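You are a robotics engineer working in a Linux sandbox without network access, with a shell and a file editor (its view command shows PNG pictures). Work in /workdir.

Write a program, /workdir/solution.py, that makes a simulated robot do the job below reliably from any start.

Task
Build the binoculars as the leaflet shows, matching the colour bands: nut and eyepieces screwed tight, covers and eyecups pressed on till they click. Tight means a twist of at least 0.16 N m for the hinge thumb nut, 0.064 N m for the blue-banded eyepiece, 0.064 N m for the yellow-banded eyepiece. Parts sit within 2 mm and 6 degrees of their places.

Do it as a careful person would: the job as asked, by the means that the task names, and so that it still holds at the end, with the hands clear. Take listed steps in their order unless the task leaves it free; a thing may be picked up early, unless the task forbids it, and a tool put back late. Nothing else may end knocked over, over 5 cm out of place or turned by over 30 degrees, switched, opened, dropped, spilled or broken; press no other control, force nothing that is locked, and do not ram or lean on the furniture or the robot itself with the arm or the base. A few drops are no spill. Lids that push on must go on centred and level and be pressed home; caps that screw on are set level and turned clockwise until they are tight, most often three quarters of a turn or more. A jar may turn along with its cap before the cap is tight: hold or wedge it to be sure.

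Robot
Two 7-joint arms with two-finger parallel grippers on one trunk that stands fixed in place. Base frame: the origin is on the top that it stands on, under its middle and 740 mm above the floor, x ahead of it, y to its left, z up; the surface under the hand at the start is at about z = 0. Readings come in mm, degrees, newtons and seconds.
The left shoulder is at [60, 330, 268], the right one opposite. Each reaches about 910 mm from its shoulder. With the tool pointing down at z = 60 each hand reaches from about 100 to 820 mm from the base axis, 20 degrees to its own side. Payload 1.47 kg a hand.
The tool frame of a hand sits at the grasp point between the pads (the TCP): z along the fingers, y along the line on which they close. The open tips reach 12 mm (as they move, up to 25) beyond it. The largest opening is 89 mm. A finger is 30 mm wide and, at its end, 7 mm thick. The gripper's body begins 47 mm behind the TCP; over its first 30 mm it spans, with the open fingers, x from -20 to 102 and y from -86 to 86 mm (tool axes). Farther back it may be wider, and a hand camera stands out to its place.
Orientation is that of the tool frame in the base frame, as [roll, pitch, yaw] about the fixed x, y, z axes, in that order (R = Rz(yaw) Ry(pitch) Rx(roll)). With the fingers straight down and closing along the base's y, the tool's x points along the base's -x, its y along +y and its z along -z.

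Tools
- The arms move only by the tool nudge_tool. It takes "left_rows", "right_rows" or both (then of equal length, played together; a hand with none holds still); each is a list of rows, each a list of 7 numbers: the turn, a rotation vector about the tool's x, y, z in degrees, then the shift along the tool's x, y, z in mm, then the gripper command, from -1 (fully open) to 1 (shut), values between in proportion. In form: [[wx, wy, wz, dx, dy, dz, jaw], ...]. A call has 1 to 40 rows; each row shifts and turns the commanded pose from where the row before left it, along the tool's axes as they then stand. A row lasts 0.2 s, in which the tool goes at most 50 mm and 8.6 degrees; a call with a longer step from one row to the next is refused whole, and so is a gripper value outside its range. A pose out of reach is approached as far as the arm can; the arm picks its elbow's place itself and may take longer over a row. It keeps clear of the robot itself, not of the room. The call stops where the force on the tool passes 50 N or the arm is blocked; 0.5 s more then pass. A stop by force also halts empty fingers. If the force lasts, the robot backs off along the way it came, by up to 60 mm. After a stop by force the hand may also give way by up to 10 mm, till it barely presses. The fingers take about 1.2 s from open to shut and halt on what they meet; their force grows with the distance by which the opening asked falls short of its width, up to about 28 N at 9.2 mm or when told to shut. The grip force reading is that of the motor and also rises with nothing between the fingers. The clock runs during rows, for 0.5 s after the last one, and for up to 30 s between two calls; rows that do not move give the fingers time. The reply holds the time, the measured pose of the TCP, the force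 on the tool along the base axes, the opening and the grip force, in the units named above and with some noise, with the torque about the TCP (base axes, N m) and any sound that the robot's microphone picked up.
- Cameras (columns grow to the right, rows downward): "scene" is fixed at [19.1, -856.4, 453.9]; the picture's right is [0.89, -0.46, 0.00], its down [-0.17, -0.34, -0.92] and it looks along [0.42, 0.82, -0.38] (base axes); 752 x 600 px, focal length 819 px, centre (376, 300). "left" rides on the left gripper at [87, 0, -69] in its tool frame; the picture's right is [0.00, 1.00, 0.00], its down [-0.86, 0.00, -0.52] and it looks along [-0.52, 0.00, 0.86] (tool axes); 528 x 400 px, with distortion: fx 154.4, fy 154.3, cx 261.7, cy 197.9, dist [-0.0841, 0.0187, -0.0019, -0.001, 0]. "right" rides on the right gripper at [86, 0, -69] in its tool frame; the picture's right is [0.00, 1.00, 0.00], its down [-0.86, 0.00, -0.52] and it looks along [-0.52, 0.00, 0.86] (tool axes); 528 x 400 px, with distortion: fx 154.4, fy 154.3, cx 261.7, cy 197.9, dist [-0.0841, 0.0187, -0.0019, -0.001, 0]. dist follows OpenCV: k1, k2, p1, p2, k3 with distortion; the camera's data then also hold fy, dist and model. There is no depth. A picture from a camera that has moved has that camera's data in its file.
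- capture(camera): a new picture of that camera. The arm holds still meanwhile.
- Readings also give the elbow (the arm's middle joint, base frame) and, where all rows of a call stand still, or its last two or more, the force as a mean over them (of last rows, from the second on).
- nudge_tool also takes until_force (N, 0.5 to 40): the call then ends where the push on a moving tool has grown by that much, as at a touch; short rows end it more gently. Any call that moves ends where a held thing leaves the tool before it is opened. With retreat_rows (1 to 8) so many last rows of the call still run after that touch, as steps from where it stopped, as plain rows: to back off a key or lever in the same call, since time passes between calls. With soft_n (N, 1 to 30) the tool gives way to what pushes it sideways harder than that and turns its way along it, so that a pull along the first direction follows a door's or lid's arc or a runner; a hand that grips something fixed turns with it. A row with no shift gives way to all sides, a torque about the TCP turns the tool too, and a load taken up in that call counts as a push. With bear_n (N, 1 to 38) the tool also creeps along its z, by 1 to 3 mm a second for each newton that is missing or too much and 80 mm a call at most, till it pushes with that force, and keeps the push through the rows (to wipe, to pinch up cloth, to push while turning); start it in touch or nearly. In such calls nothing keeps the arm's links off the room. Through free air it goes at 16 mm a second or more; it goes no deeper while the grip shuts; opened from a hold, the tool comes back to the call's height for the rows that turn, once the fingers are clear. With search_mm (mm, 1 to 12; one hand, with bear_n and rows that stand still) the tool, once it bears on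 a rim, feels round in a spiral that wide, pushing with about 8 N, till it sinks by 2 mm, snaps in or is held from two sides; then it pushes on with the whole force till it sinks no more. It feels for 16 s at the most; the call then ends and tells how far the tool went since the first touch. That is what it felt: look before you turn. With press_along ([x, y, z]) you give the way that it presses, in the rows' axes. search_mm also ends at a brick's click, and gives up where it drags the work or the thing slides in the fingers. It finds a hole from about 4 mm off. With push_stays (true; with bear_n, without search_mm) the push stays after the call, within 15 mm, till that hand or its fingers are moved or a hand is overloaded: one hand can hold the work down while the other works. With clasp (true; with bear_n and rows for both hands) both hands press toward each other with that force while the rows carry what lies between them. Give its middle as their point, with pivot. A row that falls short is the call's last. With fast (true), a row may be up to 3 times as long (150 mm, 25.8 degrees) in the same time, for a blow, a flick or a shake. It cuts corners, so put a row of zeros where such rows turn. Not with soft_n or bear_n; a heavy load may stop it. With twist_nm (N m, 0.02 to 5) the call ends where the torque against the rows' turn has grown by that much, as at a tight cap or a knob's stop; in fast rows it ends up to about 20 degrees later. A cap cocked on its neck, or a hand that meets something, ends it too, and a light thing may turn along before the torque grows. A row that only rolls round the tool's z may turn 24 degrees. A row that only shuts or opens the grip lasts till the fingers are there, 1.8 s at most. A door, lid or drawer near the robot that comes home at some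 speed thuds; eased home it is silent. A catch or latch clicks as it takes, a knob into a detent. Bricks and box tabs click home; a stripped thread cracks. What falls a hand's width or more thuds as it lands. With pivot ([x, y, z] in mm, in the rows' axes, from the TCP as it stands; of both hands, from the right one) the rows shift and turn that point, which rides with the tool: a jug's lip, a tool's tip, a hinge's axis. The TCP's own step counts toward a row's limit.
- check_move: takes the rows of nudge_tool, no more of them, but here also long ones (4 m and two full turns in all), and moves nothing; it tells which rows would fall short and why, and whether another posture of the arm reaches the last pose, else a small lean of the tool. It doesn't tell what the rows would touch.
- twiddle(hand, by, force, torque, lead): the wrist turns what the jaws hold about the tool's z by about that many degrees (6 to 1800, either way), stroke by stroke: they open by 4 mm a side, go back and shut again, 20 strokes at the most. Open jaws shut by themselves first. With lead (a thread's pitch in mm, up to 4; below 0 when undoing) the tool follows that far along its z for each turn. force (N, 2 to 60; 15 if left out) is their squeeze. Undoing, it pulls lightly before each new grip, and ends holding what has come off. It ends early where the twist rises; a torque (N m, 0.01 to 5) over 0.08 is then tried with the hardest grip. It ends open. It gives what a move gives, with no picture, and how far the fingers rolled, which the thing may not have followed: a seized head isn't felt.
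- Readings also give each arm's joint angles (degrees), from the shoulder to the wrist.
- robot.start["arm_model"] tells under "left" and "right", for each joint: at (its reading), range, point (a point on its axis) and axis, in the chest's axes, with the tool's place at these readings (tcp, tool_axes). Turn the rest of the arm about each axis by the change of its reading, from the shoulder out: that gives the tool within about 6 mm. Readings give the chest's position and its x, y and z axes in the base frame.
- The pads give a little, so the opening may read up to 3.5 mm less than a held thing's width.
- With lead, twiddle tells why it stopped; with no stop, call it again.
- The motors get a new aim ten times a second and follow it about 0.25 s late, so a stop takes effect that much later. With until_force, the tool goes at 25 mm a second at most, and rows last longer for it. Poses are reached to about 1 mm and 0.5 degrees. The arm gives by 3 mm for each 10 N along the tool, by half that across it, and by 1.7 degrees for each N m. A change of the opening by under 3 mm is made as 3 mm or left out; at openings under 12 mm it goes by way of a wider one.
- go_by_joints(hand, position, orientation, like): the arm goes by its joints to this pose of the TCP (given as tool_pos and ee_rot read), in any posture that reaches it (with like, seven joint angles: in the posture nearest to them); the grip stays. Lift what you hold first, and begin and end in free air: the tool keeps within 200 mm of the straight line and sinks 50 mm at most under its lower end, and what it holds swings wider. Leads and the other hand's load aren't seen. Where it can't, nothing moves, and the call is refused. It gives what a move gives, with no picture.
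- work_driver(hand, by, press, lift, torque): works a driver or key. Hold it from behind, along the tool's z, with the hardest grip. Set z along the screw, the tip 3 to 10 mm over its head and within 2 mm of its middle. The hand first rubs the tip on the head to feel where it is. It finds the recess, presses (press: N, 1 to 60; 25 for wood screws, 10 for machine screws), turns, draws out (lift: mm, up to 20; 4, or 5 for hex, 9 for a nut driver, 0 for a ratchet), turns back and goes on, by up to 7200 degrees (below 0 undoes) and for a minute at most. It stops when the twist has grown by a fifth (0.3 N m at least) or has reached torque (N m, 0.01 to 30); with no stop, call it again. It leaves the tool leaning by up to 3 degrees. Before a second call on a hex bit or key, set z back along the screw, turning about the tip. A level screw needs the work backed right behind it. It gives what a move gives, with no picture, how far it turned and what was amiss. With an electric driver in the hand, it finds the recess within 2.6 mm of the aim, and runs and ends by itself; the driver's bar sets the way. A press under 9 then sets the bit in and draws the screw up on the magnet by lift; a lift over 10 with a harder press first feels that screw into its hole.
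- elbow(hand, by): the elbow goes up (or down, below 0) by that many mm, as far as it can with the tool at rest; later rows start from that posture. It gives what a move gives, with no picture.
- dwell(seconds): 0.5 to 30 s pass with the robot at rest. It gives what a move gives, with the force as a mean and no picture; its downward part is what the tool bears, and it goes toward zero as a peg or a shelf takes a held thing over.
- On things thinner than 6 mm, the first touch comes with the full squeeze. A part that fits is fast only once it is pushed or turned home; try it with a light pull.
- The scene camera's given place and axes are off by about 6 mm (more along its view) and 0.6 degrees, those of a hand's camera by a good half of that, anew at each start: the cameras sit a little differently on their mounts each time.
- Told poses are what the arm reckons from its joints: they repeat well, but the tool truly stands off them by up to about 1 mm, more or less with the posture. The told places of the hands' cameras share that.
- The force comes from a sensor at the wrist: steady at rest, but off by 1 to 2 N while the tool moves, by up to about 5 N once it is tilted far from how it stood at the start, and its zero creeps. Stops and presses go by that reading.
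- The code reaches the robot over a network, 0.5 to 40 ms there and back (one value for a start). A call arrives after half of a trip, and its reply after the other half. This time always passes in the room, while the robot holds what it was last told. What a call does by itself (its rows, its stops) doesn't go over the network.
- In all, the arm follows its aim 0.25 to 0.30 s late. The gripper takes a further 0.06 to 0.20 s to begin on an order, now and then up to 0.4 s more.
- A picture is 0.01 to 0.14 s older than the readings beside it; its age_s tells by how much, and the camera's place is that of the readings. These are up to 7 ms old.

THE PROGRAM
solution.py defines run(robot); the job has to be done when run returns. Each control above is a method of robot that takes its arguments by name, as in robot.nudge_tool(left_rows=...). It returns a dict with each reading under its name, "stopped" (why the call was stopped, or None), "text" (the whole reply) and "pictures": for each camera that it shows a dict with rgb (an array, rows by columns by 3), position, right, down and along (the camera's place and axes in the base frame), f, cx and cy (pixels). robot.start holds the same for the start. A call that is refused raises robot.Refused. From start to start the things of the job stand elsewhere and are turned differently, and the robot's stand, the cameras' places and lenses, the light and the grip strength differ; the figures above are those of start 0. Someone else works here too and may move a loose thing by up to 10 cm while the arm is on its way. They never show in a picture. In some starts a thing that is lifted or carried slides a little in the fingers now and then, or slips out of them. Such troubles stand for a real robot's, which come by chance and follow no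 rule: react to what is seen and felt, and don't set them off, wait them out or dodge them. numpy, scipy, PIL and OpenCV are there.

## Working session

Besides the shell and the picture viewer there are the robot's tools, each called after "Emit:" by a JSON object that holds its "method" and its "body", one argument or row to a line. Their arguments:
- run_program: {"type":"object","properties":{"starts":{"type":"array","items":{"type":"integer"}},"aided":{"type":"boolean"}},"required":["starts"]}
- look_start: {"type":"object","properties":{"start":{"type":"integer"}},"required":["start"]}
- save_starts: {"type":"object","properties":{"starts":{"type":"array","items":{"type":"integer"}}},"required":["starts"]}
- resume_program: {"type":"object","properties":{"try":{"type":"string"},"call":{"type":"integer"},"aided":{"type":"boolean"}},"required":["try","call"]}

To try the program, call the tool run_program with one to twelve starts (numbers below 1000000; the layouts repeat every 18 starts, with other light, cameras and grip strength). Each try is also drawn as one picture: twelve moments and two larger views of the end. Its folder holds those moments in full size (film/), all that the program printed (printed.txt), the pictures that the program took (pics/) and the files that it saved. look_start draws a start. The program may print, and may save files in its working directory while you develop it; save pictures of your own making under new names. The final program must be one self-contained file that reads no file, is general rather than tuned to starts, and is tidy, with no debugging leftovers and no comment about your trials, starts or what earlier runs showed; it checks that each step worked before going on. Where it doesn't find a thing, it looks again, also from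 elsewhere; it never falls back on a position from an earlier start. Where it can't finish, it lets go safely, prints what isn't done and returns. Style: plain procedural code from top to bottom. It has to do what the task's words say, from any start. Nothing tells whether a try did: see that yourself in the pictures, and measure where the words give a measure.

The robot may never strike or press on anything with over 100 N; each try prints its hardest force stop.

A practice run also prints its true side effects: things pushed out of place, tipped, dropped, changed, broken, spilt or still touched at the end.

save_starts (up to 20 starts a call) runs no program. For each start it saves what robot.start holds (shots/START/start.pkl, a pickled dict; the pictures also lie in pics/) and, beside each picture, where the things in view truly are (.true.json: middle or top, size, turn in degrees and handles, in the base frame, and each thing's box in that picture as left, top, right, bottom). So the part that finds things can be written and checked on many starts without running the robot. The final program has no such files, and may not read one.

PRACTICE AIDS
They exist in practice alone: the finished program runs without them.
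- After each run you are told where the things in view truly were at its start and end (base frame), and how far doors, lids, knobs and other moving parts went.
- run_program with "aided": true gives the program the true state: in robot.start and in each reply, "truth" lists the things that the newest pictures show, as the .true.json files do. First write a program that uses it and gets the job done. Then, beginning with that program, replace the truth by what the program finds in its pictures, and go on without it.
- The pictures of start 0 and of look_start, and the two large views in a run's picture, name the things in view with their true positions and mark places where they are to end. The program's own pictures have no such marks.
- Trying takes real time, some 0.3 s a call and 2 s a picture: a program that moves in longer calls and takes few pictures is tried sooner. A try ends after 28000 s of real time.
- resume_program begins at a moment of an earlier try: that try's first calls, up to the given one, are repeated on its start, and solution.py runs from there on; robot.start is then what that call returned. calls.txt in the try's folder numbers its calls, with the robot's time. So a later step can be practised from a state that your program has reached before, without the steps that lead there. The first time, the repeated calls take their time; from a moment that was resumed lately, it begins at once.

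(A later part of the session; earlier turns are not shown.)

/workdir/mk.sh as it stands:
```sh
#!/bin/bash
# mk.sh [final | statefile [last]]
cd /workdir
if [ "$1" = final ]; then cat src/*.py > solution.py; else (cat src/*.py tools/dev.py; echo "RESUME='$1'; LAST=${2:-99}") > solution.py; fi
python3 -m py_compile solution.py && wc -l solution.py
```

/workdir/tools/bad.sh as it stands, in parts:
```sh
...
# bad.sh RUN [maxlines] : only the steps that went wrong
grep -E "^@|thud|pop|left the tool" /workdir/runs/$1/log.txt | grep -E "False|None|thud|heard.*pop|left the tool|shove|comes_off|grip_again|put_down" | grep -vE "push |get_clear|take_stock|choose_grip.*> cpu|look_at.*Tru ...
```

Emit:
{"method": "run_program", "body": {
  "starts": [396,397,401],
  "aided": true
}}

```text
start 396: the program ran to its end; ended at 2560 s after 1430 calls; force stops 0; side effects: none; picture: runs/046_start396/film.png
truly, at the start (base frame, mm): hinge collar middle [410.0, 177.0, 7.0], turned 132.0 degrees; red hinge ring middle [388.0, -234.0, 5.0], turned -170.0 degrees; mounted prism middle [215.0, 195.0, 10.0], turned -47.0 degrees; bare prism middle [333.0, 180.0, 10.0], turned -53.0 degrees; dioptre ring middle [255.0, 339.0, 5.0], turned 156.0 degrees; mounted prism middle [393.0, -154.0, 10.0], turned 120.0 degrees; bare prism middle [404.0, -423.0, 10.0], turned -170.0 degrees; dioptre ring middle [410.0, -327.0, 5.0], turned -97.0 degrees; hinge thumb nut middle [112.0, -84.0, 7.0], turned -93.0 degrees; blue-banded prism cover middle [407.0, 16.0, 29.0], turned -116.0 degrees; blue-banded eyepiece middle [334.0, -171.0, 12.0], turned 135.0 degrees; rubber eyecup middle [108.0, 204.0, 9.0], turned -23.0 degrees; yellow-banded prism cover middle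 [277.0, -363.0, 29.0], turned 39.0 degrees; yellow-banded eyepiece middle [182.0, -222.0, 12.0], turned -157.0 degrees; rubber eyecup middle [429.0, -89.0, 9.0], turned 156.0 degrees; binocular leaflet middle [610.0, -23.0, 133.0], turned -92.0 degrees
truly, at the end (base frame, mm): red hinge ring middle [316.0, -50.0, 91.0], turned -84.0 degrees; dioptre ring middle [306.0, -87.0, 134.0], turned 37.0 degrees; dioptre ring middle [305.0, -14.0, 134.0], turned -9.0 degrees; hinge thumb nut middle [316.0, -50.0, 103.0], turned -179.0 degrees; blue-banded prism cover middle [315.0, -4.0, 94.0], turned -89.0 degrees; blue-banded eyepiece middle [305.0, -15.0, 128.0], turned -91.0 degrees; rubber eyecup middle [306.0, -87.0, 149.0], turned 135.0 degrees; yellow-banded prism cover middle [317.0, -96.0, 94.0], turned -89.0 degrees; yellow-banded eyepiece middle [306.0, -87.0, 127.0], turned -100.0 degrees; rubber eyecup middle [305.0, -15.0, 149.0], turned -162.0 degrees; ribbed grip ring middle [355.0, -990.0, 13.0], turned -90.0 degrees
The binoculars are built.

start 397: the program ran to its end; ended at 2236 s after 1278 calls; force stops 0; side effects: none; picture: runs/046_start397/film.png
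truly, at the start (base frame, mm): hinge collar middle [411.0, 106.0, 7.0], turned -173.0 degrees; red hinge ring middle [243.0, -137.0, 5.0], turned -106.0 degrees; mounted prism middle [230.0, 337.0, 10.0], turned 45.0 degrees; bare prism middle [339.0, 224.0, 10.0], turned 158.0 degrees; dioptre ring middle [451.0, 231.0, 5.0], turned 139.0 degrees; mounted prism middle [169.0, 34.0, 10.0], turned -142.0 degrees; bare prism middle [488.0, -193.0, 10.0], turned -122.0 degrees; dioptre ring middle [182.0, -310.0, 5.0], turned 130.0 degrees; hinge thumb nut middle [297.0, -174.0, 7.0], turned 153.0 degrees; blue-banded prism cover middle [449.0, 393.0, 29.0], turned 72.0 degrees; blue-banded eyepiece middle [232.0, 123.0, 12.0], turned 79.0 degrees; rubber eyecup middle [405.0, -119.0, 9.0], turned -32.0 degrees; yellow-banded prism cover middle [365.0, -356.0, 29.0], turned 43.0 degrees; yellow-banded eyepiece middle [174.0, -132.0, 12.0], turned -62.0 degrees; rubber eyecup middle [397.0, -37.0, 9.0], turned 160.0 degrees; binocular body middle [316.0, 0.0, 57.0], turned -90.0 degrees
truly, at the end (base frame, mm): red hinge ring middle [316.0, 0.0, 91.0], turned -34.0 degrees; dioptre ring middle [305.0, 36.0, 134.0], turned -159.0 degrees; dioptre ring middle [305.0, -36.0, 134.0], turned 40.0 degrees; hinge thumb nut middle [316.0, 0.0, 103.0], turned -10.0 degrees; blue-banded prism cover middle [316.0, 46.0, 94.0], turned -90.0 degrees; blue-banded eyepiece middle [305.0, 36.0, 128.0], turned -82.0 degrees; rubber eyecup middle [305.0, 36.0, 149.0], turned 45.0 degrees; yellow-banded prism cover middle [316.0, -46.0, 94.0], turned -90.0 degrees; yellow-banded eyepiece middle [305.0, -36.0, 127.0], turned -104.0 degrees; rubber eyecup middle [305.0, -36.0,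 148.0], turned 106.0 degrees; ribbed grip ring middle [355.0, -940.0, 13.0], turned -90.0 degrees
The binoculars are built.

start 401: the program ran to its end; ended at 1440 s after 651 calls; force stops 0; side effects: none; picture: runs/046_start401/film.png
truly, at the start (base frame, mm): hinge collar middle [463.0, -106.0, 7.0], turned 105.0 degrees; red hinge ring middle [375.0, -472.0, 5.0], turned -104.0 degrees; mounted prism middle [523.0, 179.0, 10.0], turned -175.0 degrees; bare prism middle [461.0, -31.0, 10.0], turned 21.0 degrees; dioptre ring middle [408.0, 86.0, 5.0], turned -161.0 degrees; mounted prism middle [280.0, -288.0, 10.0], turned -170.0 degrees; bare prism middle [218.0, -143.0, 10.0], turned -13.0 degrees; dioptre ring middle [320.0, -418.0, 5.0], turned -72.0 degrees; hinge thumb nut middle [478.0, -191.0, 7.0], turned 28.0 degrees; blue-banded prism cover middle [299.0, 189.0, 29.0], turned -14.0 degrees; blue-banded eyepiece middle [407.0, -160.0, 12.0], turned -32.0 degrees; rubber eyecup middle [225.0, 23.0, 9.0], turned -92.0 degrees; yellow-banded prism cover middle [231.0, -428.0, 29.0], turned -141.0 degrees; yellow-banded eyepiece middle [454.0, 23.0, 12.0], turned 100.0 degrees; rubber eyecup middle [387.0, -363.0, 9.0], turned 30.0 degrees; binocular leaflet middle [616.0, -149.0, 133.0], turned -91.0 degrees
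truly, at the end (base frame, mm): hinge collar middle [317.0, -99.0, 79.0], turned 30.0 degrees; red hinge ring middle [316.0, -100.0, 91.0], turned -14.0 degrees; mounted prism middle [523.0, 179.0, 10.0], turned -175.0 degrees; bare prism middle [461.0, -31.0, 10.0], turned 21.0 degrees; dioptre ring middle [408.0, 86.0, 5.0], turned -161.0 degrees; mounted prism middle [280.0, -288.0, 10.0], turned -170.0 degrees; bare prism middle [218.0, -143.0, 10.0], turned -13.0 degrees; dioptre ring middle [320.0, -418.0, 5.0], turned -72.0 degrees; hinge thumb nut middle [157.0, 140.0, 12.0], turned -13.0 degrees; blue-banded prism cover middle [299.0, 189.0, 29.0], turned -14.0 degrees; blue-banded eyepiece middle [407.0, -160.0, 12.0], turned -32.0 degrees; rubber eyecup middle [225.0, 23.0, 9.0], turned -92.0 degrees; yellow-banded prism cover middle [231.0, -428.0, 29.0], turned -141.0 degrees; yellow-banded eyepiece middle [454.0, 23.0, 12.0], turned 100.0 degrees; rubber eyecup middle [387.0, -363.0, 9.0], turned 30.0 degrees
Not done: nut not fitted, mounted prism not fitted, mounted prism not fitted, bare prism not fitted, bare prism not fitted, blue cover not fitted, yellow cover not fitted, blue eyepiece not fitted, yellow eyepiece not fitted, dioptre ring not fitted, dioptre ring not fitted, eyecup not fitted, eyecup not fitted
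```

```bash
cd /workdir; awk '/FLIPPED/{f=1} f' runs/046_start401/log.txt | grep -E "truth (look_at|let_go)|^@.*(put_down|take |choose_grip.*None)|looked|<nut" | sed -E 's/ in tool.*//; s/ cpu[0-9]+//; s/hinge thumb //; s/ spec.*->/ ->/; s/  +/ /g; s/<(left|right) (seat|turn|move) nut/\2/; s/@[0-9]+ //' | cut -c1-64 | sed -n 10,36p
```

```text
 truth let_go nut [420.0, 280.0, 7.0] 174.0 180
597s put_down seat [420. 280.] 154 -> True
 truth look_at nut [420.0, 280.0, 7.0] 174.0 180
 looked <nut [420.8 281.7] 154 fit0.86 sup0.64 p180 r0>
 measured <nut [420.6 281.8] 154 fit0.86 sup0.60 p180 r0>
625s take turn [420.6 281.8] 154 -> True
 truth let_go nut [161.0, 140.0, 19.0] -12.0 90
644s put_down turn [160. 140.] 78 -> True
 truth look_at nut [157.0, 140.0, 12.0] -13.0 89
 looked <nut [152.4 132.4] 54 fit0.86 sup0.49 p90 r0>
 truth look_at nut [157.0, 140.0, 12.0] -13.0 89
 looked <nut [159.3 144.1] 72 fit0.86 sup0.41 p90 r0>
 truth look_at nut [157.0, 140.0, 12.0] -13.0 89
 looked <nut [161.4 141.7] 75 fit0.86 sup0.40 p90 r0>
 measured <nut [160.2 143.2] 81 fit0.86 sup0.42 p90 r0>
688s take turn [160.2 143.2] 81 -> False
 <nut [ -43.9 -339.1] 0 fit0.66 sup0.40>
 truth look_at yellow-banded prism cover [231.0, -428.0, 29.0] -
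 looked <nut [ -19.9 -335.6] 0 fit0.66 sup0.42>
823s choose_grip nut [ 0. 0. 103.3] [3] -> None
 <nut [632.5 262.4] 0 fit0.56 sup0.54>
887s choose_grip nut [ 0. 0. 103.3] [3] -> None
986s choose_grip nut [ 0. 0. 103.3] [3] -> None
 <nut [ -46.7 -341.2] 0 fit0.63 sup0.41>
1115s choose_grip nut [ 0. 0. 103.3] [3] -> None
 <nut [623.2 325.5] 0 fit0.55 sup0.56>
1183s choose_grip nut [ 0. 0. 103.3] [3] -> None
```

```bash
cd /workdir; cp -r src src_046; ./mk.sh final; python3 - <<'EOF'
import ast,re,collections
src=open('/workdir/solution.py').read(); t=ast.parse(src)
used=collections.Counter(n.id for n in ast.walk(t) if isinstance(n,ast.Name) and isinstance(n.ctx,ast.Load))
top=[]
for n in t.body:
    if isinstance(n,ast.FunctionDef): top.append(n.name)
    elif isinstance(n,ast.Assign): top+=[x.id for tg in n.targets for x in ast.walk(tg) if isinstance(x,ast.Name)]
    elif isinstance(n,(ast.Import,ast.ImportFrom)): top+=[a.asname or a.name for a in n.names]
print('unused top',[n for n in top if not used[n]], 'dups',[n for n,c in collections.Counter(top).items() if c>1])
for f in ast.walk(t):
    if isinstance(f,ast.FunctionDef):
        st={n.id for n in ast.walk(f) if isinstance(n,ast.Name) and isinstance(n.ctx,ast.Store)}|{a.arg for a in f.args.args}
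        ld={n.id for n in ast.walk(f) if isinstance(n,ast.Name) and isinstance(n.ctx,ast.Load)}
        if st-ld-{'_'}: print(f.name,'unused',st-ld-{'_'})
print('max line',max(map(len,src.split('\n'))), 'prints',src.count('print('), 'open(',len(re.findall(r'\bopen\(',src)), [w for w in ('truth','debug','TODO','start 0','pickle','trial run') if w in src])
EOF
cat src/f_mount.py
```

```text
1657 solution.py
unused top ['run'] dups []
max line 142 prints 7 open( 0 []


# ---------------------------------------------------------------- measuring a camera's mount and the body

def straight(start, end, count, flip=1):
    """Points along an edge, each with the edge's direction, which tells its dark side from its bright one."""
    points = np.linspace(start, end, count)
    return np.stack([points, np.tile(flip * unit(points[-1] - points[0]), (count, 1))])


def body_edges():
    """The edges of the bare body round its hinge pin: the two lenses and the two decks."""
    lens = circle(7.7, 0)
    edges = [np.stack([lens + [9.1, 57.6 * side, 83], unit(np.cross(UP, lens))]) for side in (1, -1)]
    for side in (1, -1):
        edges += [straight([30.3, 24 * side, 51.5], [30.3, 40 * side, 51.5], 6, side),
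                  straight([-30.3, 62 * side, 51.5], [-30.3, 24 * side, 51.5], 10, side)]
        edges += [straight([a * side, 17 * side, 51.5], [b * side, 17 * side, 51.5], 4) for a, b in ((-23, -16), (16, 23))]
    return np.concatenate(edges, axis=1)


def finger_edges(gap):
    edges = []
    for side in (1, -1):
        y = side * (gap / 2 + 0.77)
        edges += [straight([-15.7, y, -13.3], [-15.7, y, 5.7], 10, -side), straight([-10.7, y, 11.7], [8.9, y, 11.7], 12, -side),
                  straight([13.9, y + 1.5 * side, 11.7], [13.9, y + 6.1 * side, 11.7], 6, -side),
                  straight([13.9, y + 7.6 * side, 7.7], [13.9, y + 7.6 * side, 1.7], 6, -side)]
    return np.concatenate(edges, axis=1)


def known_edges(view, guess):
    """Where the fingers or the body and its plate are by a guess: mount error, body place and turn, plate shift."""
    aim(view, guess[:6])
    if view.get("of_fingers"):
        points, ways = finger_edges(view["gap"]) @ view["axes"].T
        return points + view["position"], ways
    plate = [straight([x + guess[10], y, 8], [x + guess[10], -y, 8], 16) for x, y in ((44.85, 60), (-42.85, -60))]
    points, ways = np.concatenate([body_edges() @ about("z", guess[9]).T] + plate, axis=1)
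    return points + guess[6:9], ways


def edge_hits(view, guess, reach):
    """Where the view shows each known edge, looking so many pixels to either side, and which of them are clear."""
    points, ways = known_edges(view, guess)
    spots, across = project(view, points), normals(view, points, points + 0.1 * ways)
    steps = np.arange(-reach - 2, reach + 2.01, 0.1)
    profile = pixels_at(view["rgb"], spots[:, None] + steps[:, None] * across[:, None], cv2.INTER_CUBIC)[..., :2].mean(-1)
    slope = gaussian_filter1d(profile, 7, axis=1, order=1)[:, 20:-20] * 10
    peak = slope.argmax(1)
    clear = (slope.max(1) > 3) & (peak > 0) & (peak < slope.shape[1] - 1) & (spots[:, 1] > 10)
    return spots + steps[20 + peak][:, None] * across, across, clear


def edge_misses(guess, views, hits):
    misses = [(dot(project(view, known_edges(view, guess)[0]) - spots, across) + guess[11])[clear] * (1.5 if view.get("of_fingers") else 1)
              for view, (spots, across, clear) in zip(views, hits)]
    return np.concatenate(misses + [guess * [0.05, 0.05, 0.02, 0.5, 0.5, 0.5, 0, 0, 0.3, 0, 0.3, 0.5]])


def rough_mount_error(fingers):
    """The shift of the camera that lays the fingers' edges on the picture best."""
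    points, ways = known_edges(fingers, np.zeros(12))
    across, grey = normals(fingers, points, points + 0.1 * ways), cv2.GaussianBlur(fingers["rgb"].mean(2), (0, 0), 1)
    shifts = np.mgrid[-7:8, -7:8, -16:17:2].reshape(3, -1).T
    spots = project(fingers, points - (shifts @ fingers["frame"])[:, None])
    return shifts[np.minimum(pixels_at(grey, spots + 1.5 * across) - pixels_at(grey, spots - 1.5 * across), 40).mean(1).argmax()]


def fit_mount(hand, body_views, other_views):
    """Finds how the camera sits on the hand and where this arm reckons the body; tells whether all edges agree."""
    still = np.median([view["rgb"] for view in body_views + other_views if view["hand"] == hand], axis=0)
    fingers = dict(body_views[0], rgb=np.float32(still), of_fingers=True)
    views = body_views + [fingers]
    guess = np.r_[rough_mount_error(fingers), 0, 0, 0, state["body"], 0, 0, 0]
    for reach in (7, 4, 1.5, 1.5):
        hits = [edge_hits(view, guess, min(reach, 2) if view is fingers else reach) for view in views]
        result = least_squares(edge_misses, guess, args=(views, hits), loss="soft_l1", f_scale=0.3, max_nfev=8)
        guess = result.x
    state["mount_error"][hand], state["pin"][hand] = guess[:6], (guess[6:9], guess[9])
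    return np.sum(abs(result.fun) < 0.5) > 350
```

```bash
cd /workdir && wc -l solution.py && ./mk.sh final && wc -l solution.py && python3 -c "import ast;ast.parse(open('solution.py').read());print('ok')" && head -60 solution.py
```

```text
1657 solution.py
1657 solution.py
1657 solution.py
ok
"""Builds the binoculars: finds the parts with the hand cameras and fits them in the leaflet's order.

Lengths are in mm and angles in degrees. A hand's attitude is a heading (where its camera side
points on the table), a tilt about the closing line (above 0 raises the camera) and a sideways lean.
"""
import functools
import itertools

import cv2
import numpy as np
from scipy.ndimage import gaussian_filter1d, maximum_filter1d
from scipy.optimize import least_squares
from scipy.spatial.transform import Rotation

SIDE = {"left": 1, "right": -1}
OTHER = {"left": "right", "right": "left"}
UP = np.array([0.0, 0.0, 1.0])
FULL_GAP = 89.0
CAMERA_ON_TOOL = np.array([87.0, 0.0, -69.0])

state = {}


# ---------------------------------------------------------------- geometry

def wrap(angle):
    return (angle + 180) % 360 - 180


def toward(heading):
    return np.array([np.cos(np.radians(heading)), np.sin(np.radians(heading)), 0.0])


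def bearing(vector):
    return np.degrees(np.arctan2(vector[1], vector[0]))


def about(axis, angle):
    return Rotation.from_euler(axis, angle, degrees=True).as_matrix()


def attitude(heading, tilt=0.0, lean=0.0):
    return about("xyz", [180 + lean, -tilt, heading])


def angles_of(axes):
    roll, pitch, yaw = Rotation.from_matrix(axes).as_euler("xyz", degrees=True)
    return yaw, -pitch, wrap(roll - 180)


def unit(vectors):
    return vectors / np.maximum(np.linalg.norm(vectors, axis=-1, keepdims=True), 1e-9)


def dot(a, b):
    return (a * b).sum(-1)


def angle_about(a, b, axis):
    return np.degrees(np.arctan2(dot(np.cross(a, b), axis), dot(a, b)))
```

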